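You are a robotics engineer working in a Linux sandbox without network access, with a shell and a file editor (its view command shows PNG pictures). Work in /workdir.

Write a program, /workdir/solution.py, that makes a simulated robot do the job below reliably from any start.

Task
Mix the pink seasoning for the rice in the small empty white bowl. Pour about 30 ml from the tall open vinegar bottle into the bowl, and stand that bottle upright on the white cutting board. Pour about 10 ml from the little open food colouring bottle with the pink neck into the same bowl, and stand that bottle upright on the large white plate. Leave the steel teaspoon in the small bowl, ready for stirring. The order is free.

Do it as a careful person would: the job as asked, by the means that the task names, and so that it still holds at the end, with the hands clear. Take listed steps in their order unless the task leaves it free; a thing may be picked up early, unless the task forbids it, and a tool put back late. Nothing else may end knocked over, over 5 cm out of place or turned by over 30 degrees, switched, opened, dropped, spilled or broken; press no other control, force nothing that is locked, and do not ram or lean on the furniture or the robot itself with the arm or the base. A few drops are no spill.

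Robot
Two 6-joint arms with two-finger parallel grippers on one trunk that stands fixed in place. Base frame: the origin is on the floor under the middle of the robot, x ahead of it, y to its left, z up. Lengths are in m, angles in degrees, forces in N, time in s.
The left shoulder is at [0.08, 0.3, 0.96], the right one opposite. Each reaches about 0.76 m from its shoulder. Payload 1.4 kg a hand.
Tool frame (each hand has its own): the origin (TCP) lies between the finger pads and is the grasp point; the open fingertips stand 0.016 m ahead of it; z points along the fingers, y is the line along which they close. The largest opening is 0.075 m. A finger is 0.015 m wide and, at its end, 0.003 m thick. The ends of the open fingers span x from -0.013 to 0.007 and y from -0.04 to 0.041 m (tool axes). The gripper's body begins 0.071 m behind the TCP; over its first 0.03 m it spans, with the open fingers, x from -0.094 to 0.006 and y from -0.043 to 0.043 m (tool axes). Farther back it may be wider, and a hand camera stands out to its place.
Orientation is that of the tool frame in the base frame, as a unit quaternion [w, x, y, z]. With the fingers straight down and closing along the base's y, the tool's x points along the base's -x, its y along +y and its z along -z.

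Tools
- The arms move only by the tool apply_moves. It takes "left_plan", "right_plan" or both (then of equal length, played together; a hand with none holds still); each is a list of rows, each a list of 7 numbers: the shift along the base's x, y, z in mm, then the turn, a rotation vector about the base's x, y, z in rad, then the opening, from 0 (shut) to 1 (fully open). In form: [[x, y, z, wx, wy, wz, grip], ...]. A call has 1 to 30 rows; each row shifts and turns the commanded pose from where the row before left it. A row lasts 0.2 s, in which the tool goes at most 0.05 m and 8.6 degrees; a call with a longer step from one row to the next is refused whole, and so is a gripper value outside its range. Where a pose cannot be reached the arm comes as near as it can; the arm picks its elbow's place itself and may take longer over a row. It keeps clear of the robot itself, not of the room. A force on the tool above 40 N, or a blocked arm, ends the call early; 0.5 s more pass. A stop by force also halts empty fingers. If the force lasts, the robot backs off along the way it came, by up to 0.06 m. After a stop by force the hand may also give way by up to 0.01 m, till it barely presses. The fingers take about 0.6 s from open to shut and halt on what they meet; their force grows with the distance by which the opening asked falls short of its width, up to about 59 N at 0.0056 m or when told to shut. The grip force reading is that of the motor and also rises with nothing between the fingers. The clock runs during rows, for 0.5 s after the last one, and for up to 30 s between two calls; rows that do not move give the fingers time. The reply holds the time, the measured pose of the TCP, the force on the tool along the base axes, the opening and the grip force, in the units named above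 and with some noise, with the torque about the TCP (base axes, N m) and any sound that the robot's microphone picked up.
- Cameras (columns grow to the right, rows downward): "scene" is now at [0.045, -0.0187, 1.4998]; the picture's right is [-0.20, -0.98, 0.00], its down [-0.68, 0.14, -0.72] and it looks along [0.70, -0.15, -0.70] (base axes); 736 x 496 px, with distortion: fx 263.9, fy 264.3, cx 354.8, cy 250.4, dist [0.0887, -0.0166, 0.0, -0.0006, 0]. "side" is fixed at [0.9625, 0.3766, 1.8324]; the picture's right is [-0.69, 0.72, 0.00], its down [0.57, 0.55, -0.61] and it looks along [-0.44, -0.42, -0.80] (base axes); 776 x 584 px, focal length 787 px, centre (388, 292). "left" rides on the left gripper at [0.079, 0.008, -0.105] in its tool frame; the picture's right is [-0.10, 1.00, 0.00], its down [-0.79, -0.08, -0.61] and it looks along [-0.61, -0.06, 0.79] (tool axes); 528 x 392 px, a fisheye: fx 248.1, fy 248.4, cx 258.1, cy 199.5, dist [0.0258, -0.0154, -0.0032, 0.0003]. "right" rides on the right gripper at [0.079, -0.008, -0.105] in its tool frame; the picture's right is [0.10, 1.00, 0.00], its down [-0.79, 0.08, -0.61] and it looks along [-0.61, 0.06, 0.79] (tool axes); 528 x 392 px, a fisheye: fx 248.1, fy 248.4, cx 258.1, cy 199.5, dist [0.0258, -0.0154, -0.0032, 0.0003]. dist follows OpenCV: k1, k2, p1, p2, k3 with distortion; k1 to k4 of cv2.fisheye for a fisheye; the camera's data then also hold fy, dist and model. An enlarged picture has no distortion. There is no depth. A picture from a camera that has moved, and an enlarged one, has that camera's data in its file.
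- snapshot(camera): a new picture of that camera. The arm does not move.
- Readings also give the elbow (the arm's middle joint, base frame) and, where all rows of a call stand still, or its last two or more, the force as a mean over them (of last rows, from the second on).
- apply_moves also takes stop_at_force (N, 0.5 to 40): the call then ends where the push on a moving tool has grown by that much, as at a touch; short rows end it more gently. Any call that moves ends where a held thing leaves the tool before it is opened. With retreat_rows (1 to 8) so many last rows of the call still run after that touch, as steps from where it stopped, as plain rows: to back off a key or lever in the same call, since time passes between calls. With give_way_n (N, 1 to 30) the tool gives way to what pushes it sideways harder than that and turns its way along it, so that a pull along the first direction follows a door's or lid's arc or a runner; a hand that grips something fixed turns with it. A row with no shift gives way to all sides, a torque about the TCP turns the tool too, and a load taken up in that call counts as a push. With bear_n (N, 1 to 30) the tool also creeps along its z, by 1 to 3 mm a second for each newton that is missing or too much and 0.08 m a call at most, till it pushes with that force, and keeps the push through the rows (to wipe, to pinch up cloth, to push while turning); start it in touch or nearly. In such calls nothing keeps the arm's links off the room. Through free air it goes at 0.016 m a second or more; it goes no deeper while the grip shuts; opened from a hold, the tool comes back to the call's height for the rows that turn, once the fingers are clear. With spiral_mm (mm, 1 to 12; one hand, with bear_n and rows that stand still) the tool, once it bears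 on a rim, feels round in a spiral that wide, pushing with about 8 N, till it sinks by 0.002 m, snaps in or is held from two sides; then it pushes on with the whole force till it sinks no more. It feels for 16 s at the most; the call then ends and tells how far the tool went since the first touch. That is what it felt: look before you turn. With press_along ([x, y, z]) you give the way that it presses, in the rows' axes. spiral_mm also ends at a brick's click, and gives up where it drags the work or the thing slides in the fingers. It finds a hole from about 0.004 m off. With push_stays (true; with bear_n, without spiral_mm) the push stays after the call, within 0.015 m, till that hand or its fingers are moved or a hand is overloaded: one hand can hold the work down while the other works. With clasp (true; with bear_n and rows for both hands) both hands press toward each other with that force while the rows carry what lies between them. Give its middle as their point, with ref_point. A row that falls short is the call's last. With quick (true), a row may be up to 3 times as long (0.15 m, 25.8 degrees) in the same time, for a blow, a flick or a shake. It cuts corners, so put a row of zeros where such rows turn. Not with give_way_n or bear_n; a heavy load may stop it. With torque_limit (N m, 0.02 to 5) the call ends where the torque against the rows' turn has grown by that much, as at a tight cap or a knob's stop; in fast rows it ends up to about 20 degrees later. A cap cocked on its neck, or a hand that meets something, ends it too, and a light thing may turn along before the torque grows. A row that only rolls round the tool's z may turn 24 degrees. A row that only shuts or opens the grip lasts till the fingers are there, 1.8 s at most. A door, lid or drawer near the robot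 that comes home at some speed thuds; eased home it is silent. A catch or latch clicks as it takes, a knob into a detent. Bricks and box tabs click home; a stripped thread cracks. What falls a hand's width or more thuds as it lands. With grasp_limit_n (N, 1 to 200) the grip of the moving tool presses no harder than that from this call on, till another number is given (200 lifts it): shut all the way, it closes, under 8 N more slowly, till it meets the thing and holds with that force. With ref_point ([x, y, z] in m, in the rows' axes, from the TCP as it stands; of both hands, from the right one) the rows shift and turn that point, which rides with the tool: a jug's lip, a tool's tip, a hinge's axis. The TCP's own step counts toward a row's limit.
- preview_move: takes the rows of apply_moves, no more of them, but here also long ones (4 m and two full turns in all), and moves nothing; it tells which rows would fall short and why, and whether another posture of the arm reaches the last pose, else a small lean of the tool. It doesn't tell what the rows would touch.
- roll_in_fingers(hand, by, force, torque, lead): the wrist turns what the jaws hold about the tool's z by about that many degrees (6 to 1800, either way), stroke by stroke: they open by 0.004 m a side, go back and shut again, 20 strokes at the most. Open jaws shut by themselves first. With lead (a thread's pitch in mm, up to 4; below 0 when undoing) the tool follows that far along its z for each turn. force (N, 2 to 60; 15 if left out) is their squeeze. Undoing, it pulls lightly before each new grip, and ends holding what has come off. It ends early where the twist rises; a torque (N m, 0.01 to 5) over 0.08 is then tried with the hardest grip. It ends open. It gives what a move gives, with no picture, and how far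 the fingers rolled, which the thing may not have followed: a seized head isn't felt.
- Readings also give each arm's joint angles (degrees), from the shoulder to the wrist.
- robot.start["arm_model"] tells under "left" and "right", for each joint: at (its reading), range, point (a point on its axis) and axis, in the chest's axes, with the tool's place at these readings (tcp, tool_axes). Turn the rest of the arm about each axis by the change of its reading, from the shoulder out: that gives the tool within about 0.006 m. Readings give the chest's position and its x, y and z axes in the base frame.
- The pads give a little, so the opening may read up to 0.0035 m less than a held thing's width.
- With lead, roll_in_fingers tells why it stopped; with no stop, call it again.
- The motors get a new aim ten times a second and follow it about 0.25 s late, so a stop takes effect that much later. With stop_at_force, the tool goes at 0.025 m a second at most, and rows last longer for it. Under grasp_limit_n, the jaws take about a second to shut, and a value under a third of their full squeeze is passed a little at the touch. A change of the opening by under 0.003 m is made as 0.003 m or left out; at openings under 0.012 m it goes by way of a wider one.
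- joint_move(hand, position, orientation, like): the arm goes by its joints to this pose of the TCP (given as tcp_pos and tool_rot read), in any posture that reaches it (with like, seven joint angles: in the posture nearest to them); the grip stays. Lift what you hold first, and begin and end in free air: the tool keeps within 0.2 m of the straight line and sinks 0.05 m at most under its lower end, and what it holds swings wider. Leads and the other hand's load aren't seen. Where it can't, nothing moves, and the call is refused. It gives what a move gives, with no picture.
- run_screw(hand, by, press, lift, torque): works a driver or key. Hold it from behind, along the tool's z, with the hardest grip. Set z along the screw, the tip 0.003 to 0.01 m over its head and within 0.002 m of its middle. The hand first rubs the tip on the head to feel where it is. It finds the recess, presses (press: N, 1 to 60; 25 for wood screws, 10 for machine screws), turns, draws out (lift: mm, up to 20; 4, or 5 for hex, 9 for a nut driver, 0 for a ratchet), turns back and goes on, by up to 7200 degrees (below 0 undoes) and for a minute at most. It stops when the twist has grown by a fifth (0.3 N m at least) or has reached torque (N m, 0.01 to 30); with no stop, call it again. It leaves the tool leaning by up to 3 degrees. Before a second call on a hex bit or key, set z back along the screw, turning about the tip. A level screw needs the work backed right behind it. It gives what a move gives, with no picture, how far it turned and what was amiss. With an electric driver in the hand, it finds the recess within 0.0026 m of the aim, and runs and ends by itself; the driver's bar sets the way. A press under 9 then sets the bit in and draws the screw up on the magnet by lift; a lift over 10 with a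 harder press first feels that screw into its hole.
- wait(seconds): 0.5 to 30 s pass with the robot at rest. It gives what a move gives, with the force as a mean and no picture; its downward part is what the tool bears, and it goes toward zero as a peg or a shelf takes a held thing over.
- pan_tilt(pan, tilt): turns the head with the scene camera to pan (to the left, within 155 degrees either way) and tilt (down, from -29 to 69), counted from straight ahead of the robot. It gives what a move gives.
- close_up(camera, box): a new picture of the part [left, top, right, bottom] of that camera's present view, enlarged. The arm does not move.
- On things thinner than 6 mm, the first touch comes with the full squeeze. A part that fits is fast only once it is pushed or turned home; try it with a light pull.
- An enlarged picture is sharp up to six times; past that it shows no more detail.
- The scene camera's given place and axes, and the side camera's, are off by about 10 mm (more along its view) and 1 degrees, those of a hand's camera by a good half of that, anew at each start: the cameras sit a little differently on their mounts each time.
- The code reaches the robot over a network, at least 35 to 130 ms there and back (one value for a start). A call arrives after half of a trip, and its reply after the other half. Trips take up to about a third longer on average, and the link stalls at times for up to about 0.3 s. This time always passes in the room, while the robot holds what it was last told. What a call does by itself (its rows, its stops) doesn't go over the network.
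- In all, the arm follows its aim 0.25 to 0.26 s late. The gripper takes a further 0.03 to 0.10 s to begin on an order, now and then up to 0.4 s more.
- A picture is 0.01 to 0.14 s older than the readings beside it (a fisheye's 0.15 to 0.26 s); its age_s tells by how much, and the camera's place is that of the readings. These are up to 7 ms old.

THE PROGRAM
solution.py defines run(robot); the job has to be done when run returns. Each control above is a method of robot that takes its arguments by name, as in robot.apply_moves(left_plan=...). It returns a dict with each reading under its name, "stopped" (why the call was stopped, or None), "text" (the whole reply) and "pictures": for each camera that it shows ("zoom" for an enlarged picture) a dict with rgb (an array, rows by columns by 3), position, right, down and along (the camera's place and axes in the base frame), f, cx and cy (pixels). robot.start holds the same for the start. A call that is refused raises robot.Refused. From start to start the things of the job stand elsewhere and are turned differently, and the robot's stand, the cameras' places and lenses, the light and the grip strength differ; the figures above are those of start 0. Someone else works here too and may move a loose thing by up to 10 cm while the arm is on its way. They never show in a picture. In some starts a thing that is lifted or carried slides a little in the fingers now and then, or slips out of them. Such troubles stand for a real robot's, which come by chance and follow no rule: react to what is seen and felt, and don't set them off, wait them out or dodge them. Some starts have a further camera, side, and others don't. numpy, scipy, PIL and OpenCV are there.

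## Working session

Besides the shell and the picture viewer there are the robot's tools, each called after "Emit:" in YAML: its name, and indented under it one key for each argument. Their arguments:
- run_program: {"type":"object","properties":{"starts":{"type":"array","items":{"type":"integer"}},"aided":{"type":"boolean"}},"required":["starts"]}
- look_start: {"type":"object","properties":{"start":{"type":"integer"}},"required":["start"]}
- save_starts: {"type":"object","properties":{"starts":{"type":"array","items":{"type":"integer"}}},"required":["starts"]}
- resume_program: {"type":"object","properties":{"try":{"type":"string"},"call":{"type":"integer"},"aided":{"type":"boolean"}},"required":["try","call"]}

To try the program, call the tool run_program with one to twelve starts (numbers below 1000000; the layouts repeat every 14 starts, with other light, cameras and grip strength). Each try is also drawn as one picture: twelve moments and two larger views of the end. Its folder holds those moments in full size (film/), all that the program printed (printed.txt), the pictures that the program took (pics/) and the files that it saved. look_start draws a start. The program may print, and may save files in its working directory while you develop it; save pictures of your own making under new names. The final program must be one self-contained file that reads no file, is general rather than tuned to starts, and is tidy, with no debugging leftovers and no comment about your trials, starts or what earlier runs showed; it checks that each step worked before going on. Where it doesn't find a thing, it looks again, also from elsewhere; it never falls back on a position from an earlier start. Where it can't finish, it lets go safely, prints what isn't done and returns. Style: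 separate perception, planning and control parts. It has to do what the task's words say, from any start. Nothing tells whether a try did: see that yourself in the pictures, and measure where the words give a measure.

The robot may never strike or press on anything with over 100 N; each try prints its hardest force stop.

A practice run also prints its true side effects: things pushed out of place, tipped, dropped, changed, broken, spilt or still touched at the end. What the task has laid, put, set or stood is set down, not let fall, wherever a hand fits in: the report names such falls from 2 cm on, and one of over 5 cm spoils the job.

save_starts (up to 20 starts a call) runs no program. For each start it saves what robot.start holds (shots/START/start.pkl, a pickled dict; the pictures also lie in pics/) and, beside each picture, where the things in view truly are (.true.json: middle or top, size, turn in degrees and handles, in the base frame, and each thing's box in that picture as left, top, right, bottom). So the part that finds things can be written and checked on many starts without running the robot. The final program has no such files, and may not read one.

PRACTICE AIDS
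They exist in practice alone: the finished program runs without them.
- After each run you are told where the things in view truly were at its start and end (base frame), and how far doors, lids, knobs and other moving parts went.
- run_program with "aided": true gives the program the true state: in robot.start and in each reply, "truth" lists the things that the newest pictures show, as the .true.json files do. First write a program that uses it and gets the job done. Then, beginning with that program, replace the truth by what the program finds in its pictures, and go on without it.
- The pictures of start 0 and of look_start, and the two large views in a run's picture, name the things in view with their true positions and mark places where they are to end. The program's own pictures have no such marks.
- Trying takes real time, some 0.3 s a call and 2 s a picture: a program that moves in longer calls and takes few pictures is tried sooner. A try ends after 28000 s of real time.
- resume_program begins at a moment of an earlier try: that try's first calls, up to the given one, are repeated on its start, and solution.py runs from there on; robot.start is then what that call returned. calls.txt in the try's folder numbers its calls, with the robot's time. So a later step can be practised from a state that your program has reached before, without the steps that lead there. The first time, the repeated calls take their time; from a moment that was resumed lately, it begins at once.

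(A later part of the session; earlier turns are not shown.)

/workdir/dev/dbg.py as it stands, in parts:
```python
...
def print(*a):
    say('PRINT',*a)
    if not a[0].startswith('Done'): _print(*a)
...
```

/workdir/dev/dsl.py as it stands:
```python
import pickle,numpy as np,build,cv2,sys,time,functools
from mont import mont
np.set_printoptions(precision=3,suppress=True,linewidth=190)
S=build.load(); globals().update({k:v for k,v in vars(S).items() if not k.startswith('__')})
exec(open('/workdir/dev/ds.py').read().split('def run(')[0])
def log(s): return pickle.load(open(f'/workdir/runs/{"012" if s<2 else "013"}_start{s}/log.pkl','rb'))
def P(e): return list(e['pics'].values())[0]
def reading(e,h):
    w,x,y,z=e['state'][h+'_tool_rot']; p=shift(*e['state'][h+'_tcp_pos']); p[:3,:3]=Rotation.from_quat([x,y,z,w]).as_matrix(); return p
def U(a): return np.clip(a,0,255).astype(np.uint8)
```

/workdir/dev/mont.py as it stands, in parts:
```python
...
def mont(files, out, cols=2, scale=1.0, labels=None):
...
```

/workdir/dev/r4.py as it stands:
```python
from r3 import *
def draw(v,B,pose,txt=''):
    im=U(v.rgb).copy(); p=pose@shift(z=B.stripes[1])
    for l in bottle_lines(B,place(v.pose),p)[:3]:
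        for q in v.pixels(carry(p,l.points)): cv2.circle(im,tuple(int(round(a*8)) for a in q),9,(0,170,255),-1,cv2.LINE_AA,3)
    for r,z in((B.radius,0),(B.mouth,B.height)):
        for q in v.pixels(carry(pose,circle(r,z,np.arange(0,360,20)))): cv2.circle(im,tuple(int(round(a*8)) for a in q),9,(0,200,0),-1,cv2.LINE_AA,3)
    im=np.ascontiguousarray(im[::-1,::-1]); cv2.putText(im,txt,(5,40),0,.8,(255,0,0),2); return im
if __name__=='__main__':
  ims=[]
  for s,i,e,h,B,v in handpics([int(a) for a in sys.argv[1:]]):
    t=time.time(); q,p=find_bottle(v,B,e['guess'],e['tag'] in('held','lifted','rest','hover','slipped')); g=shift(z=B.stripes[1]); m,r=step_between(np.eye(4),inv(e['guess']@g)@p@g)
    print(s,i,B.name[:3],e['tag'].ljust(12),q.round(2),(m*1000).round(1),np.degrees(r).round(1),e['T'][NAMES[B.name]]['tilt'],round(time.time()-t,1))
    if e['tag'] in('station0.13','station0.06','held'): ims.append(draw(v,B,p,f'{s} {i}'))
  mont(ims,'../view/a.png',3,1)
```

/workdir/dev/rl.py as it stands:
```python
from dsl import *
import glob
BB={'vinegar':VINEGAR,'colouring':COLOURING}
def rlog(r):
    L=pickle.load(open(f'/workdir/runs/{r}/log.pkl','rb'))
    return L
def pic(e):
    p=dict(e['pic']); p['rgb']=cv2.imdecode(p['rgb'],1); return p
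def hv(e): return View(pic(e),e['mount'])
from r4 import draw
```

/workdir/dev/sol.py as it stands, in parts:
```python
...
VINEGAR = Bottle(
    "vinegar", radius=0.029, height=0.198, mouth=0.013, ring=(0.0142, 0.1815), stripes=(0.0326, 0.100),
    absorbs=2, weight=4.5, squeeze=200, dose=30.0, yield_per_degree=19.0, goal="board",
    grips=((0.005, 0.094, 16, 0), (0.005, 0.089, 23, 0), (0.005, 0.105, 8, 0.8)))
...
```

Emit:
run_program:
  starts: [0,1,2,4,5,6,7,8,9,10,11,12]
  aided: true

```text
start 0: the program ran to its end; ended at 567 s after 302 calls; force stops 0; side effects: small bowl tipped; spilled 44 ml or g; small bowl was pushed out of place; small bowl is still touched; something was spilt; picture: runs/019_start0/film.png
truly, at the start (base frame, m): rice vinegar bottle middle [0.629, -0.229, 0.999], turned -92.0 degrees; small rice bowl middle [0.502, -0.042, 0.93], turned 126.0 degrees; board top [0.815, -0.02, 0.911], turned -88.0 degrees; food colouring bottle middle [0.62, -0.039, 0.943], turned -17.0 degrees; serving plate top [0.57, 0.22, 0.906], turned -90.0 degrees; teaspoon middle [0.452, -0.214, 0.907], turned -162.0 degrees; vinegar cap middle [0.55, -0.4, 0.908], turned -90.0 degrees; serving plate middle [0.57, 0.22, 0.91], turned -90.0 degrees; right unit drawer middle [0.627, -0.3, 0.78], slid to 0.0 (shut 0.0, open 0.475); colouring cap middle [0.65, 0.33, 0.908], turned -90.0 degrees; right middle cupboard door middle [0.429, 0.176, 0.51], turned to 0.0 degrees (shut 0.0, open 108.0)
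truly, at the end (base frame, m): rice vinegar bottle middle [0.75, -0.123, 1.01], turned -96.0 degrees; small rice bowl middle [0.592, 0.065, 1.212], turned 157.0 degrees; board top [0.815, -0.02, 0.911], turned -89.0 degrees; food colouring bottle middle [0.571, 0.213, 0.949], turned 9.0 degrees; serving plate top [0.57, 0.22, 0.906], turned -90.0 degrees; teaspoon middle [0.452, -0.214, 0.907], turned -162.0 degrees; serving plate middle [0.57, 0.22, 0.91], turned -90.0 degrees; white board middle [0.815, -0.02, 0.905], turned -89.0 degrees; colouring cap middle [0.65, 0.33, 0.908], turned -90.0 degrees
truly, parts that move: right unit drawer slides from 0 (shut) to 475 (open) mm: 0 at the start, 0 to 0 on the way, 0 at the end; right middle cupboard door turns from 0 (shut) to 108 (open) degrees: 0 at the start, 0 to 0 on the way, 0 at the end; lunch box catch turns from 0 (shut) to 100 (open) degrees: 0 at the start, 0 to 0 on the way, 0 at the end
final pool 43.61330056342022
bowl tilt 104
col 87.7:7.0 87.2:7.0 88.8:7.9 89.9:9.2 89.6:9.2 90.3:10.0
vin 84.9:-0.4 85.5:4.8 86.3:14.6 86.8:30.0

start 1: the program ran to its end; ended at 607 s after 320 calls; force stops 0; side effects: small bowl tipped; spilled 47 ml or g; small bowl was pushed out of place; small bowl is still touched; something was spilt; picture: runs/019_start1/film.png
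truly, at the start (base frame, m): rice vinegar bottle middle [0.526, -0.28, 0.999], turned 117.0 degrees; small rice bowl middle [0.552, -0.116, 0.93], turned 173.0 degrees; board top [0.765, -0.07, 0.911], turned -88.0 degrees; food colouring bottle middle [0.42, 0.016, 0.943], turned 169.0 degrees; serving plate top [0.435, 0.205, 0.906], turned 89.0 degrees; teaspoon middle [0.379, -0.257, 0.907], turned 92.0 degrees; serving plate middle [0.435, 0.205, 0.91], turned 89.0 degrees; vinegar cap middle [0.5, -0.45, 0.908], turned -90.0 degrees; right unit drawer middle [0.577, -0.35, 0.78], slid to 0.0 (shut 0.0, open 0.475); colouring cap middle [0.6, 0.28, 0.908], turned -90.0 degrees; left middle cupboard door middle [0.379, 0.574, 0.51], turned to 0.0 degrees (shut 0.0, open 108.0)
truly, at the end (base frame, m): rice vinegar bottle middle [0.711, -0.136, 1.01], turned 115.0 degrees; small rice bowl middle [0.504, -0.323, 1.098], turned 179.0 degrees; board top [0.765, -0.07, 0.911], turned -89.0 degrees; food colouring bottle middle [0.422, 0.203, 0.949], turned 178.0 degrees; serving plate top [0.435, 0.205, 0.906], turned 89.0 degrees; teaspoon middle [0.379, -0.257, 0.907], turned 92.0 degrees; vinegar cap middle [0.5, -0.45, 0.908], turned -90.0 degrees; right unit drawer middle [0.577, -0.35, 0.78], slid to 0.0 (shut 0.0, open 0.475); white board middle [0.765, -0.07, 0.905], turned -89.0 degrees; dip dish middle [0.88, -0.345, 0.913], turned -90.0 degrees
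truly, parts that move: right unit drawer slides from 0 (shut) to 475 (open) mm: 0 at the start, 0 to 0 on the way, 0 at the end; left middle cupboard door turns from 0 (shut) to 108 (open) degrees: 0 at the start, 0 to 0 on the way, 0 at the end; right middle cupboard door turns from 0 (shut) to 108 (open) degrees: 0 at the start, 0 to 0 on the way, 0 at the end; lunch box catch turns from 0 (shut) to 100 (open) degrees: 0 at the start, 0 to 0 on the way, 0 at the end
final pool 42.379872974273596
bowl tilt 106
col 83.2:3.5 85.0:1.4 87.8:5.8 88.8:7.9 89.4:8.2 90.7:8.8 90.6:8.9 90.6:9.5
vin 87.1:-2.2 88.1:7.3 88.8:18.9 89.2:27.5 89.0:32.0

start 2: the program ran to its end; ended at 2815 s after 1483 calls; force stops 0; side effects: small bowl tipped; spilled 65 ml or g; small bowl was pushed out of place; small bowl is still touched; something was spilt; picture: runs/019_start2/film.png
truly, at the start (base frame, m): rice vinegar bottle middle [0.568, -0.224, 0.999], turned -75.0 degrees; small rice bowl middle [0.529, -0.008, 0.93], turned -125.0 degrees; board top [0.765, 0.03, 0.911], turned -88.0 degrees; food colouring bottle middle [0.482, 0.126, 0.943], turned 71.0 degrees; serving plate top [0.52, 0.27, 0.906], turned -90.0 degrees; teaspoon middle [0.372, 0.066, 0.907], turned -75.0 degrees; serving plate middle [0.52, 0.27, 0.91], turned -90.0 degrees; vinegar cap middle [0.5, -0.35, 0.908], turned -90.0 degrees; right unit drawer middle [0.577, -0.25, 0.78], slid to 0.0 (shut 0.0, open 0.475); colouring cap middle [0.6, 0.38, 0.908], turned -90.0 degrees; right middle cupboard door middle [0.379, 0.226, 0.51], turned to 0.0 degrees (shut 0.0, open 108.0)
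truly, at the end (base frame, m): rice vinegar bottle middle [0.722, 0.103, 1.01], turned -27.0 degrees; small rice bowl middle [0.68, 0.088, 1.215], turned 13.0 degrees; board top [0.765, 0.03, 0.911], turned -89.0 degrees; food colouring bottle middle [0.52, 0.27, 0.949], turned 75.0 degrees; serving plate top [0.52, 0.27, 0.906], turned -90.0 degrees; teaspoon middle [0.372, 0.066, 0.907], turned -75.0 degrees; white board middle [0.765, 0.03, 0.905], turned -89.0 degrees; serving plate middle [0.52, 0.27, 0.91], turned -90.0 degrees
truly, parts that move: right unit drawer slides from 0 (shut) to 475 (open) mm: 0 at the start, 0 to 0 on the way, 0 at the end; right middle cupboard door turns from 0 (shut) to 108 (open) degrees: 0 at the start, 0 to 0 on the way, 0 at the end; lunch box catch turns from 0 (shut) to 100 (open) degrees: 0 at the start, 0 to 0 on the way, 0 at the end; lunch box lid turns from 0 (shut) to 105 (open) degrees: -0 at the start, -0 to -0 on the way, -0 at the end
final pool 58.14175489186804
bowl tilt 101
col 83.9:1.4 86.2:6.4 86.5:6.4 88.7:8.8 88.4:8.9 88.4:8.8 83.5:8.5 84.3:8.6 85.0:8.6 85.9:8.7 86.7:8.8 87.3:8.9 86.4:9.1 87.2:9.0 87.6:8.9 86.2:8.7 87.3:8.8 88.2:8.7 88.6:8.9 88.6:9.0 83.5:9.0 82.1:9.0 81.9:9.0 82.5:9.0 83.0:9.0 83.7:9.0 84.1:9.0 84.8:9.0 85.3:9.0 85.3:8.9 79.3:9.0 79.7:9.0 80.1:9.0 80.6:8.9 81.6:9.0 81.6:9.0 76.5:9.0 77.3:9.0 77.8:9.0 78.8:9.0 77.0:9.0 77.0:9.0 72.1:9.0 72.8:9.0 71.5:9.0 72.1:9.1 72.6:9.0 72.6:8.9 71.2:9.0 71.9:9.0 71.9:9.0 71.9:9.0 72.5:9.0 72.9:9.0 73.6:9.0 74.1:9.0 74.9:9.0 75.4:9.0 75.8:9.0 76.5:9.0 77.0:9.0 77.6:9.0 78.3:9.0 78.8:9.0 79.5:9.1 80.0:9.0 80.6:9.0 81.3:9.0 81.9:9.0 82.2:9.0 80.9:9.0 81.6:9.0 82.1:9.0 82.1:9.0 77.3:9.0 77.8:8.9 78.5:9.0 79.0:8.9 79.8:9.0 80.3:8.9 81.0:9.0 81.6:8.9 82.2:9.0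 82.6:9.0 83.3:9.0 83.8:9.0 83.8:9.0 79.1:9.0 79.5:9.0 80.4:9.0 78.7:9.0 78.7:9.1 73.8:9.1 74.2:9.2 72.8:9.1 73.5:9.1 74.1:9.1 74.2:9.1 74.8:9.1 75.6:9.1 76.0:9.1 76.3:9.1 76.8:9.1 77.3:9.1 77.8:9.1 78.3:9.1 78.8:9.1 78.4:9.1 78.7:9.1 79.4:9.1 79.8:9.1 80.3:9.2 80.9:9.1 81.4:9.1 81.9:9.1 81.9:9.0 81.9:9.0 72.2:8.6 73.0:8.8 73.7:8.8 74.2:8.7 74.2:9.0 72.0:9.0 72.2:9.0 73.0:9.0 73.7:9.0 74.3:9.0 74.7:8.9 75.6:9.0 76.3:8.9 76.6:9.1 75.5:9.0 76.2:8.9 77.1:9.0 77.3:9.0 78.0:8.9 78.7:9.0 78.9:9.0 79.8:9.0 80.1:9.0 81.0:8.9 81.6:9.0 82.2:9.0 82.7:8.9 83.2:9.0 83.9:9.0 84.4:9.0 84.8:9.0 85.7:9.0 86.0:9.0 86.7:9.0 87.4:9.0 87.8:9.0 88.5:9.0 89.1:8.9 89.9:9.0 90.4:9.2 90.6:9.3 91.0:9.4
vin 86.5:-2.3 86.5:-2.3 84.2:-2.3 85.0:-2.3 86.0:-1.4 87.2:8.6 87.7:14.1 88.5:49.4

start 4: the program ran to its end; ended at 240 s after 134 calls; force stops 0; side effects: small bowl tipped; spilled 11 ml or g; small bowl was pushed out of place; small bowl is still touched; something was spilt; picture: runs/019_start4/film.png
truly, at the start (base frame, m): rice vinegar bottle middle [0.692, -0.32, 0.999], turned 90.0 degrees; small rice bowl middle [0.57, -0.035, 0.93], turned 4.0 degrees; board top [0.815, -0.02, 0.911], turned -88.0 degrees; food colouring bottle middle [0.425, 0.054, 0.943], turned 75.0 degrees; serving plate top [0.487, 0.273, 0.906], turned -20.0 degrees; teaspoon middle [0.507, -0.195, 0.907], turned -1.0 degrees; serving plate middle [0.487, 0.273, 0.91], turned -20.0 degrees; vinegar cap middle [0.55, -0.4, 0.908], turned -90.0 degrees; right unit drawer middle [0.627, -0.3, 0.78], slid to 0.0 (shut 0.0, open 0.475); colouring cap middle [0.65, 0.33, 0.908], turned -90.0 degrees; right middle cupboard door middle [0.429, 0.176, 0.51], turned to 0.0 degrees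 (shut 0.0, open 108.0)
truly, at the end (base frame, m): rice vinegar bottle middle [0.692, -0.32, 0.999], turned 90.0 degrees; small rice bowl middle [0.563, 0.146, 1.127], turned 0.0 degrees; board top [0.815, -0.02, 0.911], turned -88.0 degrees; food colouring bottle middle [0.486, 0.276, 0.949], turned 105.0 degrees; serving plate top [0.487, 0.273, 0.906], turned -20.0 degrees; teaspoon middle [0.507, -0.195, 0.907], turned -1.0 degrees; serving plate middle [0.487, 0.273, 0.91], turned -20.0 degrees; colouring cap middle [0.65, 0.33, 0.908], turned -90.0 degrees; white board middle [0.815, -0.02, 0.905], turned -88.0 degrees; rice spoon middle [0.802, 0.396, 0.996], turned 38.0 degrees
truly, parts that move: right unit drawer slides from 0 (shut) to 475 (open) mm: 0 at the start, 0 to 0 on the way, 0 at the end; right middle cupboard door turns from 0 (shut) to 108 (open) degrees: 0 at the start, 0 to 0 on the way, 0 at the end
final pool 10.737695074840216
bowl tilt 100
col 86.2:7.4 85.2:7.5 86.7:7.6 87.6:7.9 89.1:10.8

start 5: the program ran to its end; ended at 582 s after 303 calls; force stops 0; side effects: small bowl tipped; spilled 28 ml or g; small bowl was pushed out of place; small bowl is still touched; something was spilt; picture: runs/019_start5/film.png
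truly, at the start (base frame, m): rice vinegar bottle middle [0.44, -0.271, 0.999], turned 11.0 degrees; small rice bowl middle [0.537, -0.008, 0.93], turned -87.0 degrees; board top [0.765, 0.03, 0.911], turned -88.0 degrees; food colouring bottle middle [0.579, 0.129, 0.943], turned 61.0 degrees; serving plate top [0.52, 0.27, 0.906], turned -90.0 degrees; teaspoon middle [0.393, -0.082, 0.907], turned -143.0 degrees; vinegar cap middle [0.5, -0.35, 0.908], turned -90.0 degrees; serving plate middle [0.52, 0.27, 0.91], turned -90.0 degrees; colouring cap middle [0.6, 0.38, 0.908], turned -90.0 degrees; right unit drawer middle [0.577, -0.25, 0.78], slid to 0.0 (shut 0.0, open 0.475); right middle cupboard door middle [0.379, 0.226, 0.51], turned to 0.0 degrees (shut 0.0, open 108.0)
truly, at the end (base frame, m): rice vinegar bottle middle [0.701, 0.105, 1.01], turned 58.0 degrees; small rice bowl middle [0.642, -0.158, 1.201], turned -148.0 degrees; board top [0.765, 0.03, 0.911], turned -88.0 degrees; food colouring bottle middle [0.516, 0.27, 0.949], turned 73.0 degrees; serving plate top [0.52, 0.27, 0.906], turned -90.0 degrees; teaspoon middle [0.393, -0.082, 0.907], turned -143.0 degrees; white board middle [0.765, 0.03, 0.905], turned -88.0 degrees; vinegar cap middle [0.5, -0.35, 0.908], turned -90.0 degrees; dip dish middle [0.88, -0.245, 0.913], turned -90.0 degrees
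truly, parts that move: right unit drawer slides from 0 (shut) to 475 (open) mm: 0 at the start, 0 to 0 on the way, 0 at the end; right middle cupboard door turns from 0 (shut) to 108 (open) degrees: 0 at the start, 0 to 0 on the way, 0 at the end
final pool 29.716532809819775
bowl tilt 103
col 74.1:138.1
vin 86.1:6.9 86.6:8.6 87.7:22.1 87.8:29.6

start 6: the program ran to its end; ended at 240 s after 134 calls; force stops 0; side effects: small bowl tipped; spilled 11 ml or g; small bowl was pushed out of place; small bowl is still touched; something was spilt; picture: runs/019_start6/film.png
truly, at the start (base frame, m): rice vinegar bottle middle [0.582, -0.207, 0.999], turned -82.0 degrees; small rice bowl middle [0.521, -0.063, 0.93], turned 21.0 degrees; board top [0.765, 0.03, 0.911], turned -88.0 degrees; food colouring bottle middle [0.563, 0.077, 0.943], turned -152.0 degrees; serving plate top [0.428, 0.366, 0.906], turned 75.0 degrees; teaspoon middle [0.385, 0.074, 0.907], turned 97.0 degrees; vinegar cap middle [0.5, -0.35, 0.908], turned -90.0 degrees; serving plate middle [0.428, 0.366, 0.91], turned 75.0 degrees; right unit drawer middle [0.577, -0.25, 0.78], slid to 0.0 (shut 0.0, open 0.475); colouring cap middle [0.6, 0.38, 0.908], turned -90.0 degrees
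truly, at the end (base frame, m): rice vinegar bottle middle [0.582, -0.207, 0.999], turned -82.0 degrees; small rice bowl middle [0.611, 0.047, 1.22], turned -40.0 degrees; board top [0.765, 0.03, 0.911], turned -88.0 degrees; food colouring bottle middle [0.425, 0.364, 0.949], turned -111.0 degrees; serving plate top [0.428, 0.366, 0.906], turned 75.0 degrees; teaspoon middle [0.385, 0.074, 0.907], turned 97.0 degrees; white board middle [0.765, 0.03, 0.905], turned -88.0 degrees; serving plate middle [0.428, 0.366, 0.91], turned 75.0 degrees
truly, parts that move: right unit drawer slides from 0 (shut) to 475 (open) mm: 0 at the start, 0 to 0 on the way, 0 at the end
final pool 9.21439057226703
bowl tilt 102
col 86.8:1.1 89.3:6.4 89.7:6.7 91.6:9.4

start 7: the program ran to its end; ended at 290 s after 154 calls; force stops 0; side effects: small bowl tipped; spilled 11 ml or g; small bowl was pushed out of place; small bowl is still touched; something was spilt; picture: runs/019_start7/film.png
truly, at the start (base frame, m): rice vinegar bottle middle [0.687, -0.268, 0.999], turned 53.0 degrees; small rice bowl middle [0.563, -0.138, 0.93], turned 70.0 degrees; board top [0.815, -0.02, 0.911], turned -88.0 degrees; food colouring bottle middle [0.648, 0.002, 0.943], turned -78.0 degrees; serving plate top [0.488, 0.258, 0.906], turned 174.0 degrees; teaspoon middle [0.414, -0.032, 0.907], turned -98.0 degrees; serving plate middle [0.488, 0.258, 0.91], turned 174.0 degrees; vinegar cap middle [0.55, -0.4, 0.908], turned -90.0 degrees; right unit drawer middle [0.627, -0.3, 0.78], slid to 0.0 (shut 0.0, open 0.475); colouring cap middle [0.65, 0.33, 0.908], turned -90.0 degrees; right middle cupboard door middle [0.429, 0.176, 0.51], turned to 0.0 degrees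 (shut 0.0, open 108.0)
truly, at the end (base frame, m): rice vinegar bottle middle [0.687, -0.268, 0.999], turned 53.0 degrees; small rice bowl middle [0.657, -0.059, 1.167], turned -30.0 degrees; board top [0.815, -0.02, 0.911], turned -88.0 degrees; food colouring bottle middle [0.485, 0.226, 0.949], turned -45.0 degrees; serving plate top [0.488, 0.258, 0.906], turned 174.0 degrees; teaspoon middle [0.414, -0.032, 0.907], turned -98.0 degrees; white board middle [0.815, -0.02, 0.905], turned -88.0 degrees; vinegar cap middle [0.55, -0.4, 0.908], turned -90.0 degrees
truly, parts that move: right unit drawer slides from 0 (shut) to 475 (open) mm: 0 at the start, 0 to 0 on the way, 0 at the end; right middle cupboard door turns from 0 (shut) to 108 (open) degrees: 0 at the start, 0 to 0 on the way, 0 at the end
final pool 9.725876862424345
bowl tilt 101
col 88.9:1.3 91.3:7.9 90.7:7.9 91.6:9.2 91.9:9.3 92.4:9.2 92.9:9.7

start 8: the program ran to its end; ended at 1346 s after 680 calls; force stops 0; side effects: small bowl tipped; spilled 40 ml or g; small bowl was pushed out of place; small bowl is still touched; something was spilt; picture: runs/019_start8/film.png
truly, at the start (base frame, m): rice vinegar bottle middle [0.44, -0.178, 0.999], turned -157.0 degrees; small rice bowl middle [0.524, -0.049, 0.93], turned 66.0 degrees; board top [0.765, 0.03, 0.911], turned -88.0 degrees; food colouring bottle middle [0.584, 0.116, 0.943], turned 26.0 degrees; serving plate top [0.468, 0.379, 0.906], turned -95.0 degrees; teaspoon middle [0.41, -0.05, 0.907], turned -90.0 degrees; vinegar cap middle [0.5, -0.35, 0.908], turned -90.0 degrees; serving plate middle [0.468, 0.379, 0.91], turned -95.0 degrees; right unit drawer middle [0.577, -0.25, 0.78], slid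 to 0.0 (shut 0.0, open 0.475); colouring cap middle [0.6, 0.38, 0.908], turned -90.0 degrees; right middle cupboard door middle [0.379, 0.226, 0.51], turned to 0.0 degrees (shut 0.0, open 108.0)
truly, at the end (base frame, m): rice vinegar bottle middle [0.709, 0.141, 1.01], turned -124.0 degrees; small rice bowl middle [0.669, -0.073, 1.188], turned 64.0 degrees; board top [0.765, 0.03, 0.911], turned -88.0 degrees; food colouring bottle middle [0.471, 0.389, 0.949], turned 60.0 degrees; serving plate top [0.468, 0.379, 0.906], turned -95.0 degrees; teaspoon middle [0.41, -0.05, 0.907], turned -90.0 degrees; white board middle [0.765, 0.03, 0.905], turned -88.0 degrees; serving plate middle [0.468, 0.379, 0.91], turned -95.0 degrees; dip dish middle [0.88, -0.245, 0.913], turned -90.0 degrees
truly, parts that move: right unit drawer slides from 0 (shut) to 475 (open) mm: 0 at the start, 0 to 0 on the way, 0 at the end; right middle cupboard door turns from 0 (shut) to 108 (open) degrees: 0 at the start, 0 to 0 on the way, 0 at the end
final pool 45.94109100359801
bowl tilt 102
col 85.3:1.8 88.1:9.3 85.9:9.3
vin 89.0:1.7 89.8:11.7 90.5:22.8 90.5:22.7 90.5:22.8 90.5:22.9 79.1:22.6 79.5:22.7 80.2:22.8 80.5:22.8 81.1:22.6 81.5:22.5 82.2:22.5 82.4:23.0 82.7:23.0 83.3:22.8 83.9:22.0 84.3:22.3 85.0:22.5 85.2:23.0 85.9:22.8 86.0:22.6 86.0:22.6 79.0:22.7 79.5:22.4 79.5:22.5 74.5:22.8 75.1:22.5 75.1:23.0 75.5:22.4 76.3:23.0 76.8:22.5 77.2:23.0 77.3:22.8 78.2:22.8 78.4:22.3 78.9:22.5 79.0:22.8 79.4:23.1 79.8:22.8 80.2:22.3 80.7:22.7 81.2:22.9 81.7:22.6 82.0:22.9 82.5:22.8 83.0:23.4 83.5:22.6 84.1:22.5 84.4:22.7 84.4:22.5 85.2:22.3 85.7:22.0 86.2:22.3 86.4:22.5 87.0:22.7 87.5:23.1 87.7:23.9 88.1:23.0 88.4:22.7 89.2:36.7

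start 9: the program ran to its end; ended at 568 s after 299 calls; force stops 0; side effects: small bowl tipped; spilled 48 ml or g; small bowl was pushed out of place; small bowl is still touched; something was spilt; picture: runs/019_start9/film.png
truly, at the start (base frame, m): rice vinegar bottle middle [0.558, -0.1, 0.999], turned 16.0 degrees; small rice bowl middle [0.519, 0.055, 0.93], turned 121.0 degrees; board top [0.765, 0.03, 0.911], turned -88.0 degrees; food colouring bottle middle [0.391, 0.064, 0.943], turned -163.0 degrees; serving plate top [0.52, 0.27, 0.906], turned -90.0 degrees; teaspoon middle [0.418, -0.108, 0.907], turned 81.0 degrees; serving plate middle [0.52, 0.27, 0.91], turned -90.0 degrees; vinegar cap middle [0.5, -0.35, 0.908], turned -90.0 degrees; right unit drawer middle [0.577, -0.25, 0.78], slid to 0.0 (shut 0.0, open 0.475); colouring cap middle [0.6, 0.38, 0.908], turned -90.0 degrees; right middle cupboard door middle [0.379, 0.226, 0.51], turned to 0.0 degrees (shut 0.0, open 108.0)
truly, at the end (base frame, m): rice vinegar bottle middle [0.714, -0.073, 1.01], turned -13.0 degrees; small rice bowl middle [0.528, -0.069, 1.215], turned -170.0 degrees; board top [0.765, 0.03, 0.911], turned -89.0 degrees; food colouring bottle middle [0.516, 0.266, 0.949], turned -147.0 degrees; serving plate top [0.52, 0.27, 0.906], turned -90.0 degrees; teaspoon middle [0.418, -0.108, 0.907], turned 81.0 degrees; white board middle [0.765, 0.03, 0.905], turned -89.0 degrees
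truly, parts that move: right unit drawer slides from 0 (shut) to 475 (open) mm: 0 at the start, 0 to 0 on the way, 0 at the end; right middle cupboard door turns from 0 (shut) to 108 (open) degrees: 0 at the start, 0 to 0 on the way, 0 at the end; lunch box catch turns from 0 (shut) to 100 (open) degrees: 0 at the start, 0 to 0 on the way, 0 at the end
final pool 41.767482118959094
bowl tilt 104
col 86.2:1.4 88.3:5.8 89.3:7.9 90.0:8.1 91.0:10.4
vin 83.8:-2.4 84.5:3.2 85.4:16.8 85.6:20.2 86.2:32.6

start 10: the program ran to its end; ended at 725 s after 418 calls; force stops 0; side effects: small bowl tipped; spilled 49 ml or g; small bowl was pushed out of place; small bowl is still touched; something was spilt; picture: runs/019_start10/film.png
truly, at the start (base frame, m): rice vinegar bottle middle [0.528, -0.256, 0.999], turned -111.0 degrees; small rice bowl middle [0.6, -0.107, 0.93], turned 179.0 degrees; board top [0.815, -0.02, 0.911], turned -88.0 degrees; food colouring bottle middle [0.512, 0.001, 0.943], turned 116.0 degrees; serving plate top [0.464, 0.208, 0.906], turned -1.0 degrees; teaspoon middle [0.441, -0.05, 0.907], turned 101.0 degrees; serving plate middle [0.464, 0.208, 0.91], turned -1.0 degrees; vinegar cap middle [0.55, -0.4, 0.908], turned -90.0 degrees; right unit drawer middle [0.627, -0.3, 0.78], slid to 0.0 (shut 0.0, open 0.475); colouring cap middle [0.65, 0.33, 0.908], turned -90.0 degrees; right middle cupboard door middle [0.429, 0.176, 0.51], turned to 0.0 degrees (shut 0.0, open 108.0)
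truly, at the end (base frame, m): rice vinegar bottle middle [0.726, 0.084, 1.01], turned -63.0 degrees; small rice bowl middle [0.498, 0.019, 1.061], turned -39.0 degrees; board top [0.815, -0.02, 0.911], turned -89.0 degrees; food colouring bottle middle [0.452, 0.193, 0.949], turned 154.0 degrees; serving plate top [0.464, 0.208, 0.906], turned -1.0 degrees; teaspoon middle [0.441, -0.05, 0.907], turned 101.0 degrees; serving plate middle [0.464, 0.208, 0.91], turned -1.0 degrees; white board middle [0.815, -0.02, 0.905], turned -89.0 degrees; colouring cap middle [0.65, 0.33, 0.908], turned -90.0 degrees; vinegar cap middle [0.55, -0.4, 0.908], turned -90.0 degrees; right unit drawer middle [0.627, -0.3, 0.78], slid to 0.0 (shut 0.0, open 0.475)
truly, parts that move: right unit drawer slides from 0 (shut) to 475 (open) mm: 0 at the start, 0 to 0 on the way, 0 at the end; right middle cupboard door turns from 0 (shut) to 108 (open) degrees: 0 at the start, 0 to 0 on the way, 0 at the end; lunch box catch turns from 0 (shut) to 100 (open) degrees: 0 at the start, 0 to 0 on the way, 0 at the end
final pool 47.59095009972604
bowl tilt 104
col 87.1:1.1 89.4:6.5 89.6:7.6 91.2:9.9
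vin 78.2:-0.3 79.8:-0.3 86.9:0.7 87.5:5.0 88.7:25.7 88.2:25.4 88.2:25.4 88.9:37.4

start 11: the program ran to its end; ended at 1064 s after 574 calls; force stops 0; side effects: small bowl tipped; spilled 9 ml or g; small bowl was pushed out of place; small bowl is still touched; something was spilt; picture: runs/019_start11/film.png
truly, at the start (base frame, m): rice vinegar bottle middle [0.574, -0.292, 0.999], turned 67.0 degrees; small rice bowl middle [0.528, 0.059, 0.93], turned 39.0 degrees; board top [0.765, 0.08, 0.911], turned -88.0 degrees; food colouring bottle middle [0.383, 0.19, 0.943], turned -17.0 degrees; serving plate top [0.52, 0.32, 0.906], turned -90.0 degrees; teaspoon middle [0.39, 0.041, 0.907], turned 111.0 degrees; vinegar cap middle [0.5, -0.3, 0.908], turned -90.0 degrees; serving plate middle [0.52, 0.32, 0.91], turned -90.0 degrees; right unit drawer middle [0.577, -0.2, 0.78], slid to 0.0 (shut 0.0, open 0.475); colouring cap middle [0.6, 0.43, 0.908], turned -90.0 degrees; right middle cupboard door middle [0.379, 0.276, 0.51], turned to 0.0 degrees (shut 0.0, open 108.0)
truly, at the end (base frame, m): rice vinegar bottle middle [0.689, -0.027, 1.01], turned 124.0 degrees; small rice bowl middle [0.66, 0.066, 1.237], turned -162.0 degrees; board top [0.765, 0.08, 0.911], turned -88.0 degrees; food colouring bottle middle [0.523, 0.318, 0.949], turned -2.0 degrees; serving plate top [0.52, 0.32, 0.906], turned -90.0 degrees; teaspoon middle [0.39, 0.041, 0.907], turned 111.0 degrees; white board middle [0.765, 0.08, 0.905], turned -88.0 degrees; serving plate middle [0.52, 0.32, 0.91], turned -90.0 degrees
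truly, parts that move: right unit drawer slides from 0 (shut) to 475 (open) mm: 0 at the start, 0 to 0 on the way, 0 at the end; right middle cupboard door turns from 0 (shut) to 108 (open) degrees: 0 at the start, 0 to 0 on the way, 0 at the end; lunch box catch turns from 0 (shut) to 100 (open) degrees: 0 at the start, 0 to 0 on the way, 0 at the end; lunch box lid turns from 0 (shut) to 105 (open) degrees: -0 at the start, -0 to -0 on the way, -0 at the end
Trying again: the bowl is not seen where it was
Trying again: the bowl is not seen where it was
Trying again: the right hand's camera does not find the vinegar bottle
Trying again: the right hand's camera does not find the vinegar bottle
Trying again: the right arm stopped: stopped in row 4 (right hand): the arm was blocked; the commanded pose is now the measured one
Trying again: the right arm stopped: stopped in row 7 (right hand): the arm was blocked; the commanded pose is now the measured one
Trying again: the right arm stopped: stopped in row 2 (right hand): the arm was blocked; the commanded pose is now the measured one
giveup serve did not work
final pool 9.408913403861904
bowl tilt 106
col 82.0:1.3 84.3:6.3 85.0:8.7 85.1:9.1 85.3:9.3 85.9:9.4

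start 12: the program ran to its end; ended at 181 s after 100 calls; force stops 0; side effects: small bowl tipped; small bowl was pushed out of place; small bowl is still touched; picture: runs/019_start12/film.png
truly, at the start (base frame, m): rice vinegar bottle middle [0.55, -0.15, 0.999], turned 102.0 degrees; small rice bowl middle [0.595, -0.03, 0.93], turned 105.0 degrees; board top [0.815, -0.02, 0.911], turned -88.0 degrees; food colouring bottle middle [0.473, 0.054, 0.943], turned 7.0 degrees; serving plate top [0.487, 0.229, 0.906], turned -104.0 degrees; teaspoon middle [0.409, -0.114, 0.907], turned 89.0 degrees; serving plate middle [0.487, 0.229, 0.91], turned -104.0 degrees; vinegar cap middle [0.55, -0.4, 0.908], turned -90.0 degrees; right unit drawer middle [0.627, -0.3, 0.78], slid to 0.0 (shut 0.0, open 0.475); colouring cap middle [0.65, 0.33, 0.908], turned -90.0 degrees; right middle cupboard door middle [0.429, 0.176, 0.51], turned to 0.0 degrees (shut 0.0, open 108.0)
truly, at the end (base frame, m): rice vinegar bottle middle [0.55, -0.15, 0.999], turned 102.0 degrees; small rice bowl middle [0.454, 0.0, 1.093], turned 13.0 degrees; board top [0.815, -0.02, 0.911], turned -88.0 degrees; food colouring bottle middle [0.48, 0.218, 0.949], turned 38.0 degrees; serving plate top [0.487, 0.229, 0.906], turned -104.0 degrees; teaspoon middle [0.409, -0.114, 0.907], turned 89.0 degrees; serving plate middle [0.487, 0.229, 0.91], turned -104.0 degrees; white board middle [0.815, -0.02, 0.905], turned -88.0 degrees; vinegar cap middle [0.55, -0.4, 0.908], turned -90.0 degrees; colouring cap middle [0.65, 0.33, 0.908], turned -90.0 degrees
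truly, parts that move: right unit drawer slides from 0 (shut) to 475 (open) mm: 0 at the start, 0 to 0 on the way, 0 at the end; right middle cupboard door turns from 0 (shut) to 108 (open) degrees: 0 at the start, 0 to 0 on the way, 0 at the end
Trying again: the right arm did not reach its aim
Trying again: no free way for the right arm
Trying again: no free way for the right arm
Trying again: no free way for the right arm
Trying again: no free way for the right arm
Trying again: no free way for the right arm
Trying again: no free way for the right arm
Trying again: no free way for the right arm
giveup serve did not work
final pool 0.0
bowl tilt 104
```

```bash
cd /workdir/runs; cut -c1-170 019_start12/dbg.txt | sed -n '3,24p'; echo; grep -vE "refit_outline bowl 0.[6-9]|pool_vol|wait|note" 019_start11/dbg.txt | awk '$1>255' | cut -c1-165 | awk '!/find_bottle vin True (1.00|0.9)/' | head -75
```

```text
24 [24 p8] find_spoon 0.57 [ 0.431 -0.139  0.9  ] -96 ([0.409, -0.114, 0.907], 0)
24 [24 p8] update unseen [] boa[ 0.854 -0.048] pla[0.513 0.213] bow[ 0.624 -0.053] vin[ 0.578 -0.177] col[0.498 0.035] pin[0.677 0.311] yel[ 0.571 -0.433] spo[ 0.438 -0.0
24 [25 p9] refit_outline bowl 0.99 [-24.   2.  23.] [-0.4 -0.8 -0. ]
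24 [25 p9] plan_errand right 4.75 True [-0.004  0.     0.051]
38 [30 p10] find_bottle col False 1.00 [-10.  30.   5.] [-0.2  2.3  0. ] ([0.473, 0.054, 0.943], 0)
38 [30 p10] agree right [-21.  23.   0.] skew [9. 0. 5.] [-0.1 -2.3  0.2]
41 [33 p11] find_bottle col False 1.00 [-1.  0.  0.] [ 0.3 -1.1 -0. ] ([0.473, 0.054, 0.943], 0)
41 [33 p11] agree right [-23.  22.   0.] skew [7. 0. 4.] [ 0.  -1.2 -0. ]
44 [36 p12] find_bottle col False 1.00 [ 1. -2. -1.] [ 0.8  0.1 -0. ] ([0.473, 0.054, 0.943], 0)
44 [36 p12] agree right [-21.  20.   0.] skew [7. 0. 4.] [ 0.4 -1.3 -0.7]
48 [38 p13] find_bottle col False 0.92 [-0.  0. -2.] [0.4 2.  0. ] ([0.473, 0.054, 0.943], 0)
48 [38 p13] agree right [-22.  21.   0.] skew [5. 0. 3.] [ 0.6 -3.3 -1.1]
57 [45 p14] find_bottle col True 0.92 [ 0.  0. -0.] [-0.8 -0.8  0. ] ([0.473, 0.054, 0.971], 2)
57 [45 p14] pick w [0.0305, 0.0308]
57 [45 p14] pour 3.75 toward 105.0 twist -50 above 0.03
57 [45 p14] rest [ 0.    -0.015  0.   ]
60 PRINT Trying again: the right arm did not reach its aim
69 [50 p16] find_spoon 0.57 [ 0.431 -0.139  0.9  ] -96 ([0.409, -0.114, 0.907], 0)
69 [50 p16] update unseen [] boa[ 0.854 -0.048] pla[0.513 0.213] bow[ 0.624 -0.053] vin[ 0.578 -0.177] pin[0.677 0.311] yel[ 0.571 -0.433] spo[ 0.438 -0.069]
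69 [51 p17] refit_outline bowl 0.98 [-24.   2.  23.] [-0.4 -0.8 -0. ]
69 [51 p17] pour 3.75 toward 105.0 twist -50 above 0.03
69 [51 p17] rest [ 0.    -0.015  0.   ]

439 [247 p81] find_bottle vin True 0.88 [-0.  0. -1.] [ 1.9 -0.8  0. ] ([0.555, -0.031, 1.006], 54)
439 [247 p81] check_hold 2.0
452 [253 p83] check_hold 2.7
490 PRINT Trying again: the bowl is not seen where it was
498 [274 p90] find_spoon 0.61 [0.375 0.027 0.9  ] -72 ([0.39, 0.041, 0.907], 0)
498 [274 p90] update unseen [] boa[0.743 0.067] pla[0.501 0.305] bow[0.512 0.053] col[0.505 0.304] pin[0.577 0.411] yel[ 0.487 -0.311] spo[0.353 0.094]
498 [275 p91] pour 1.61 toward 112.5 twist -50 above 0.046
498 [275 p91] rest [ 0.    -0.015  0.   ]
512 [280 p93] check_hold 3.2
537 [292 p97] check_hold 3.9
537 [292 p97] pour 2.28 toward 112.5 twist -50 above 0.056
537 [292 p97] rest [-0.015 -0.015  0.   ]
576 [313 p105] check_hold 2.9
589 [319 p107] check_hold 2.6
589 [319 p107] pour 2.35 toward 112.5 twist -50 above 0.056
589 [319 p107] rest [ 0.    -0.015  0.   ]
629 [342 p115] check_hold 1.2
641 [348 p117] check_hold 3.0
641 [348 p117] pour 2.67 toward 112.5 twist -50 above 0.056
641 [348 p117] rest [ 0.    -0.015  0.   ]
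645 [351 p119] check_hold 1.7
667 [363 p123] check_hold 1.2
735 [399 p135] find_bottle vin True 0.83 [-2. -0.  0.] [ 0.7  1.4 -0. ] ([0.553, -0.029, 1.018], 59)
735 [399 p135] check_hold 1.5
747 [405 p137] find_bottle vin True 0.83 [0. 0. 0.] [ 0.1 -0.  -0. ] ([0.555, -0.028, 1.019], 59)
758 [411 p139] find_bottle vin True 0.79 [-0.  0.  0.] [-0.  -0.1 -0. ] ([0.553, -0.029, 1.018], 59)
769 [417 p141] find_bottle vin True 0.79 [-0. -0.  0.] [ 0.1 -0.   0. ] ([0.555, -0.027, 1.02], 59)
781 PRINT Trying again: the bowl is not seen where it was
790 [426 p144] find_spoon 0.62 [0.375 0.027 0.9  ] -72 ([0.39, 0.041, 0.907], 0)
790 [426 p144] update unseen [] boa[0.744 0.067] pla[0.501 0.305] bow[0.51  0.059] col[0.505 0.305] pin[0.577 0.411] yel[ 0.487 -0.311] spo[0.353 0.094]
790 [427 p145] pour 3.00 toward 112.5 twist -50 above 0.056
790 [427 p145] rest [ 0.    -0.015  0.   ]
804 [432 p147] find_bottle vin True 0.12 [-3.  0. -9.] [-0.7  2.1  0. ] ([0.552, -0.036, 1.029], 59)
804 [433 p148] find_bottle vin True 0.08 [-3.  0. -9.] [-0.1  1.9  0. ] ([0.552, -0.036, 1.029], 59)
804 PRINT Trying again: the right hand's camera does not find the vinegar bottle
814 [437 p150] find_spoon 0.62 [0.375 0.027 0.9  ] -72 ([0.39, 0.041, 0.907], 0)
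814 [437 p150] update unseen [] boa[0.744 0.067] pla[0.501 0.305] bow[0.51  0.059] col[0.505 0.304] pin[0.577 0.411] yel[ 0.487 -0.311] spo[0.353 0.094]
814 [438 p151] pour 3.00 toward 112.5 twist -50 above 0.056
814 [438 p151] rest [ 0.    -0.015  0.   ]
828 [442 p153] find_bottle vin True 0.12 [ -5.   3. -19.] [ 3.   2.9 -0. ] ([0.551, -0.049, 1.026], 54)
828 [443 p154] find_bottle vin True 0.08 [ -6.   3. -20.] [ 2.8  3.3 -0. ] ([0.551, -0.049, 1.026], 54)
828 PRINT Trying again: the right hand's camera does not find the vinegar bottle
838 [447 p156] find_spoon 0.62 [0.375 0.029 0.9  ] -72 ([0.39, 0.041, 0.907], 0)
838 [447 p156] update unseen [] boa[0.744 0.067] pla[0.501 0.305] bow[0.51  0.059] col[0.505 0.304] pin[0.577 0.411] yel[ 0.487 -0.311] spo[0.353 0.096]
838 [448 p157] pour 3.00 toward 112.5 twist -50 above 0.056
838 [448 p157] rest [ 0.    -0.015  0.   ]
852 [452 p159] find_bottle vin True 0.71 [ -6.   2. -26.] [ 1.9  2.5 -0. ] ([0.554, -0.054, 1.02], 57)
852 [452 p159] check_hold 3.1
852 [452 p159] pour 5.12 toward 97.5 twist -50 above 0.056
861 [456 p160] refit_outline board 0.86 [ 3.  1. -7.] [-0.9 -0.1  0. ]
861 [457 p161] find_bottle vin True 0.75 [-1. -0. -1.] [-0.2  0.2  0. ] ([0.685, -0.032, 1.031], 2)
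864 [458 p161] lower_to_touch True [ 8.  1. 16.]
867 [460 p162] find_bottle vin True 0.79 [-1. -1. -1.] [-1.4  0.3 -0. ] ([0.688, -0.031, 1.011], 2)
867 [460 p162] check_hold 1.4
871 [462 p162] put w [0.0589, 0.0747]
876 [465 p164] find_spoon 0.62 [0.375 0.027 0.9  ] -72 ([0.39, 0.041, 0.907], 0)
876 [465 p164] update unseen [] boa[0.744 0.067] pla[0.501 0.305] bow[0.51  0.059] vin[ 0.668 -0.039] col[0.506 0.305] pin[0.577 0.411] yel[ 0.487 -0.311] spo[0.353 
876 [466 p165] plan_errand right 3.28 True [0.005 0.    0.094]
892 [472 p166] find_bottle vin False 1.00 [ 8. -1. 10.] [-2.6 -1.2 -0. ] ([0.686, -0.03, 1.01], 0)
892 [472 p166] agree right [ 7. 16.  0.] skew [28. -1.  7.] [ 0.6  5.2 -1.4]
895 [476 p167] find_bottle vin False 1.00 [-0. -1. -1.] [ 0.1  0.1 -0. ] ([0.686, -0.03, 1.01], 0)
895 [476 p167] agree right [ 8. 15.  0.] skew [27. -1.  7.] [ 0.6  5.1 -1.4]
898 [479 p168] find_bottle vin False 0.96 [ 0. -2.  0.] [ 0.  -0.2 -0. ] ([0.686, -0.03, 1.01], 0)
898 [479 p168] agree right [ 9. 13.  0.] skew [27. -1.  7.] [ 0.7  5.3 -1.4]
903 [483 p169] find_bottle vin False 0.75 [ 0.  1. -0.] [ 0.9  0.2 -0. ] ([0.686, -0.03, 1.01], 0)
903 [483 p169] agree right [ 8. 15.  0.] skew [27. -1.  7.] [ 0.9  5.1 -2.3]
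909 STOPPED stopped in row 4 (right hand): the arm was blocked; the commanded pose is now the measured one
912 [490 p169] lower_to_touch True [ 2.  0. -0.]
918 PRINT Trying again: the right arm stopped: stopped in row 4 (right hand): the arm was blocked; the commanded pose is now the measured one
923 [496 p171] find_spoon 0.62 [0.375 0.029 0.9  ] -72 ([0.39, 0.041, 0.907], 0)
923 [496 p171] update unseen [] boa[0.743 0.067] pla[0.501 0.305] bow[0.51  0.059] vin[ 0.669 -0.038] col[0.506 0.305] pin[0.577 0.411] yel[ 0.487 -0.311] spo[0.353 
923 [497 p172] plan_errand right 3.61 True [0.005 0.    0.105]
938 [503 p173] find_bottle vin False 1.00 [ 2. -1.  2.] [-0.9 -0.5  0. ] ([0.687, -0.03, 1.01], 0)
938 [503 p173] agree right [ 9. 15.  0.] skew [28. -1.  7.] [ 0.8  5.6 -1.4]
942 [507 p174] find_bottle vin False 1.00 [-0. -0.  0.] [ 0.1  0.2 -0. ] ([0.687, -0.03, 1.01], 0)
```

```bash
cd /workdir/dev; grep -E "refit_outline bowl|find_bottle vin True|wait" ../runs/019_start11/dbg.txt | awk '($1>425&&$1<492)||($1>735&&$1<782)' | cut -c1-125; awk '$1>=942' ../runs/019_start11/dbg.txt | grep -vE "update|find_spoon|agree|False"| cut -c1-150 | head -20; cat > a11.py <<'E'
from rl import *
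L=rlog('019_start11'); ims=[]
print([(i,e['T']['small rice bowl']['centre']) for i,e in enumerate(L) if i in(9,86,88,91,140,142,145)])
for i in (86,88,142): ims.append(cv2.resize(U(pic(L[i])['rgb']),(528,356)))
for i in (141,147,153): ims.append(draw(hv(L[i]),VINEGAR,L[i]['res'][1],str(i)))
mont(ims,'../view/a.png',3,.8)
E
python3 a11.py
```

```text
427 [240 p78] refit_outline bowl 0.81 [-0.  3.  0.] [-0. -0.  0.]
427 [241 p79] find_bottle vin True 0.96 [-0.  0. -1.] [ 0.2 -0.7  0. ] ([0.553, -0.031, 1.002], 55)
434 [243 p79] wait tilt aim 86.73 read 85.77 err [2. 0. 2.] F [-4.5, -4.4, -4.7]
439 [246 p80] refit_outline bowl 0.82 [-0.  3. -0.] [-0.  0.  0.]
439 [247 p81] find_bottle vin True 0.88 [-0.  0. -1.] [ 1.9 -0.8  0. ] ([0.555, -0.031, 1.006], 54)
447 [249 p81] wait tilt aim 85.65 read 84.61 err [4. 1. 3.] F [-3.2, -2.9, -3.9]
452 [252 p82] refit_outline bowl 0.86 [-1.  3.  0.] [-0. -0.  0.]
452 [253 p83] find_bottle vin True 0.96 [-2. -0.  0.] [-0.7 -2.6  0. ] ([0.553, -0.03, 1.007], 56)
459 [255 p83] wait tilt aim 84.57 read 83.47 err [3. 1. 3.] F [-3.1, -4.2, -4.2]
464 [258 p84] refit_outline bowl 0.81 [-1.  4.  0.] [-0. -0.  0.]
464 [259 p85] find_bottle vin True 0.96 [ 0.  0. -0.] [-0.1 -0.  -0. ] ([0.554, -0.031, 1.005], 57)
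472 [261 p85] wait tilt aim 85.49 read 84.47 err [ 3. -0.  2.] F [-2.7, -2.2, -5.0]
477 [264 p86] refit_outline bowl 0.80 [-1.  5.  0.] [-0.  0.  0.]
477 [265 p87] find_bottle vin True 0.96 [-0. -0.  0.] [ 0.7 -0.2 -0. ] ([0.555, -0.031, 1.005], 57)
485 [267 p87] wait tilt aim 86.41 read 85.20 err [ 3. -0.  3.] F [-3.9, -4.6, -3.8]
490 [270 p88] refit_outline bowl 0.89 [-1.  6.  0.] [-0.  0.  0.]
742 [401 p135] wait tilt aim 76.62 read 76.09 err [ 3. -1.  4.] F [1.5, 0.8, -1.7]
747 [404 p136] refit_outline bowl 0.81 [-1.  3.  0.] [ 0. -0.  0.]
747 [405 p137] find_bottle vin True 0.83 [0. 0. 0.] [ 0.1 -0.  -0. ] ([0.555, -0.028, 1.019], 59)
753 [407 p137] wait tilt aim 77.54 read 76.88 err [ 3. -1.  4.] F [1.1, 1.1, -1.9]
758 [410 p138] refit_outline bowl 0.78 [-2.  3.  0.] [ 0. -0. -0.]
758 [411 p139] find_bottle vin True 0.79 [-0.  0.  0.] [-0.  -0.1 -0. ] ([0.553, -0.029, 1.018], 59)
765 [413 p139] wait tilt aim 78.47 read 78.02 err [ 4. -1.  4.] F [1.0, -0.3, -0.6]
769 [416 p140] refit_outline bowl 0.87 [-2.  4. -0.] [0. 0. 0.]
769 [417 p141] find_bottle vin True 0.79 [-0. -0.  0.] [ 0.1 -0.   0. ] ([0.555, -0.027, 1.02], 59)
776 [419 p141] wait tilt aim 79.38 read 78.99 err [ 2. -1.  5.] F [-1.1, -1.2, -2.6]
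781 [422 p142] refit_outline bowl 0.81 [-3.  5. -0.] [ 0.  0. -0.]
958 STOPPED stopped in row 7 (right hand): the arm was blocked; the commanded pose is now the measured one
962 [522 p176] lower_to_touch True [ 0.  0. -0.]
967 PRINT Trying again: the right arm stopped: stopped in row 7 (right hand): the arm was blocked; the commanded pose is now the measured one
972 [529 p179] refit_outline bowl 0.97 [-5. -1.  4.] [-0.6  0.7  0. ]
972 [529 p179] plan_errand right 3.64 True [0.005 0.    0.105]
1007 STOPPED stopped in row 2 (right hand): the arm was blocked; the commanded pose is now the measured one
1011 [554 p183] lower_to_touch True [1. 2. 2.]
1016 PRINT Trying again: the right arm stopped: stopped in row 2 (right hand): the arm was blocked; the commanded pose is now the measured one
1031 [562 p186] refit_outline bowl 0.98 [-4. -1.  4.] [-0.6  0.8  0. ]
1031 [563 p187] refit_outline bowl 0.98 [-0. -0.  0.] [ 0. -0. -0.]
1031 [563 p187] pool_volume 9.408913403861904
[(9, [0.528, 0.059, 0.93]), (86, [0.528, 0.064, 0.93]), (88, [0.527, 0.065, 0.93]), (91, [0.527, 0.065, 0.93]), (140, [0.526, 0.069, 0.93]), (142, [0.525, 0.07, 0.93]), (145, [0.525, 0.07, 0.93])]
```

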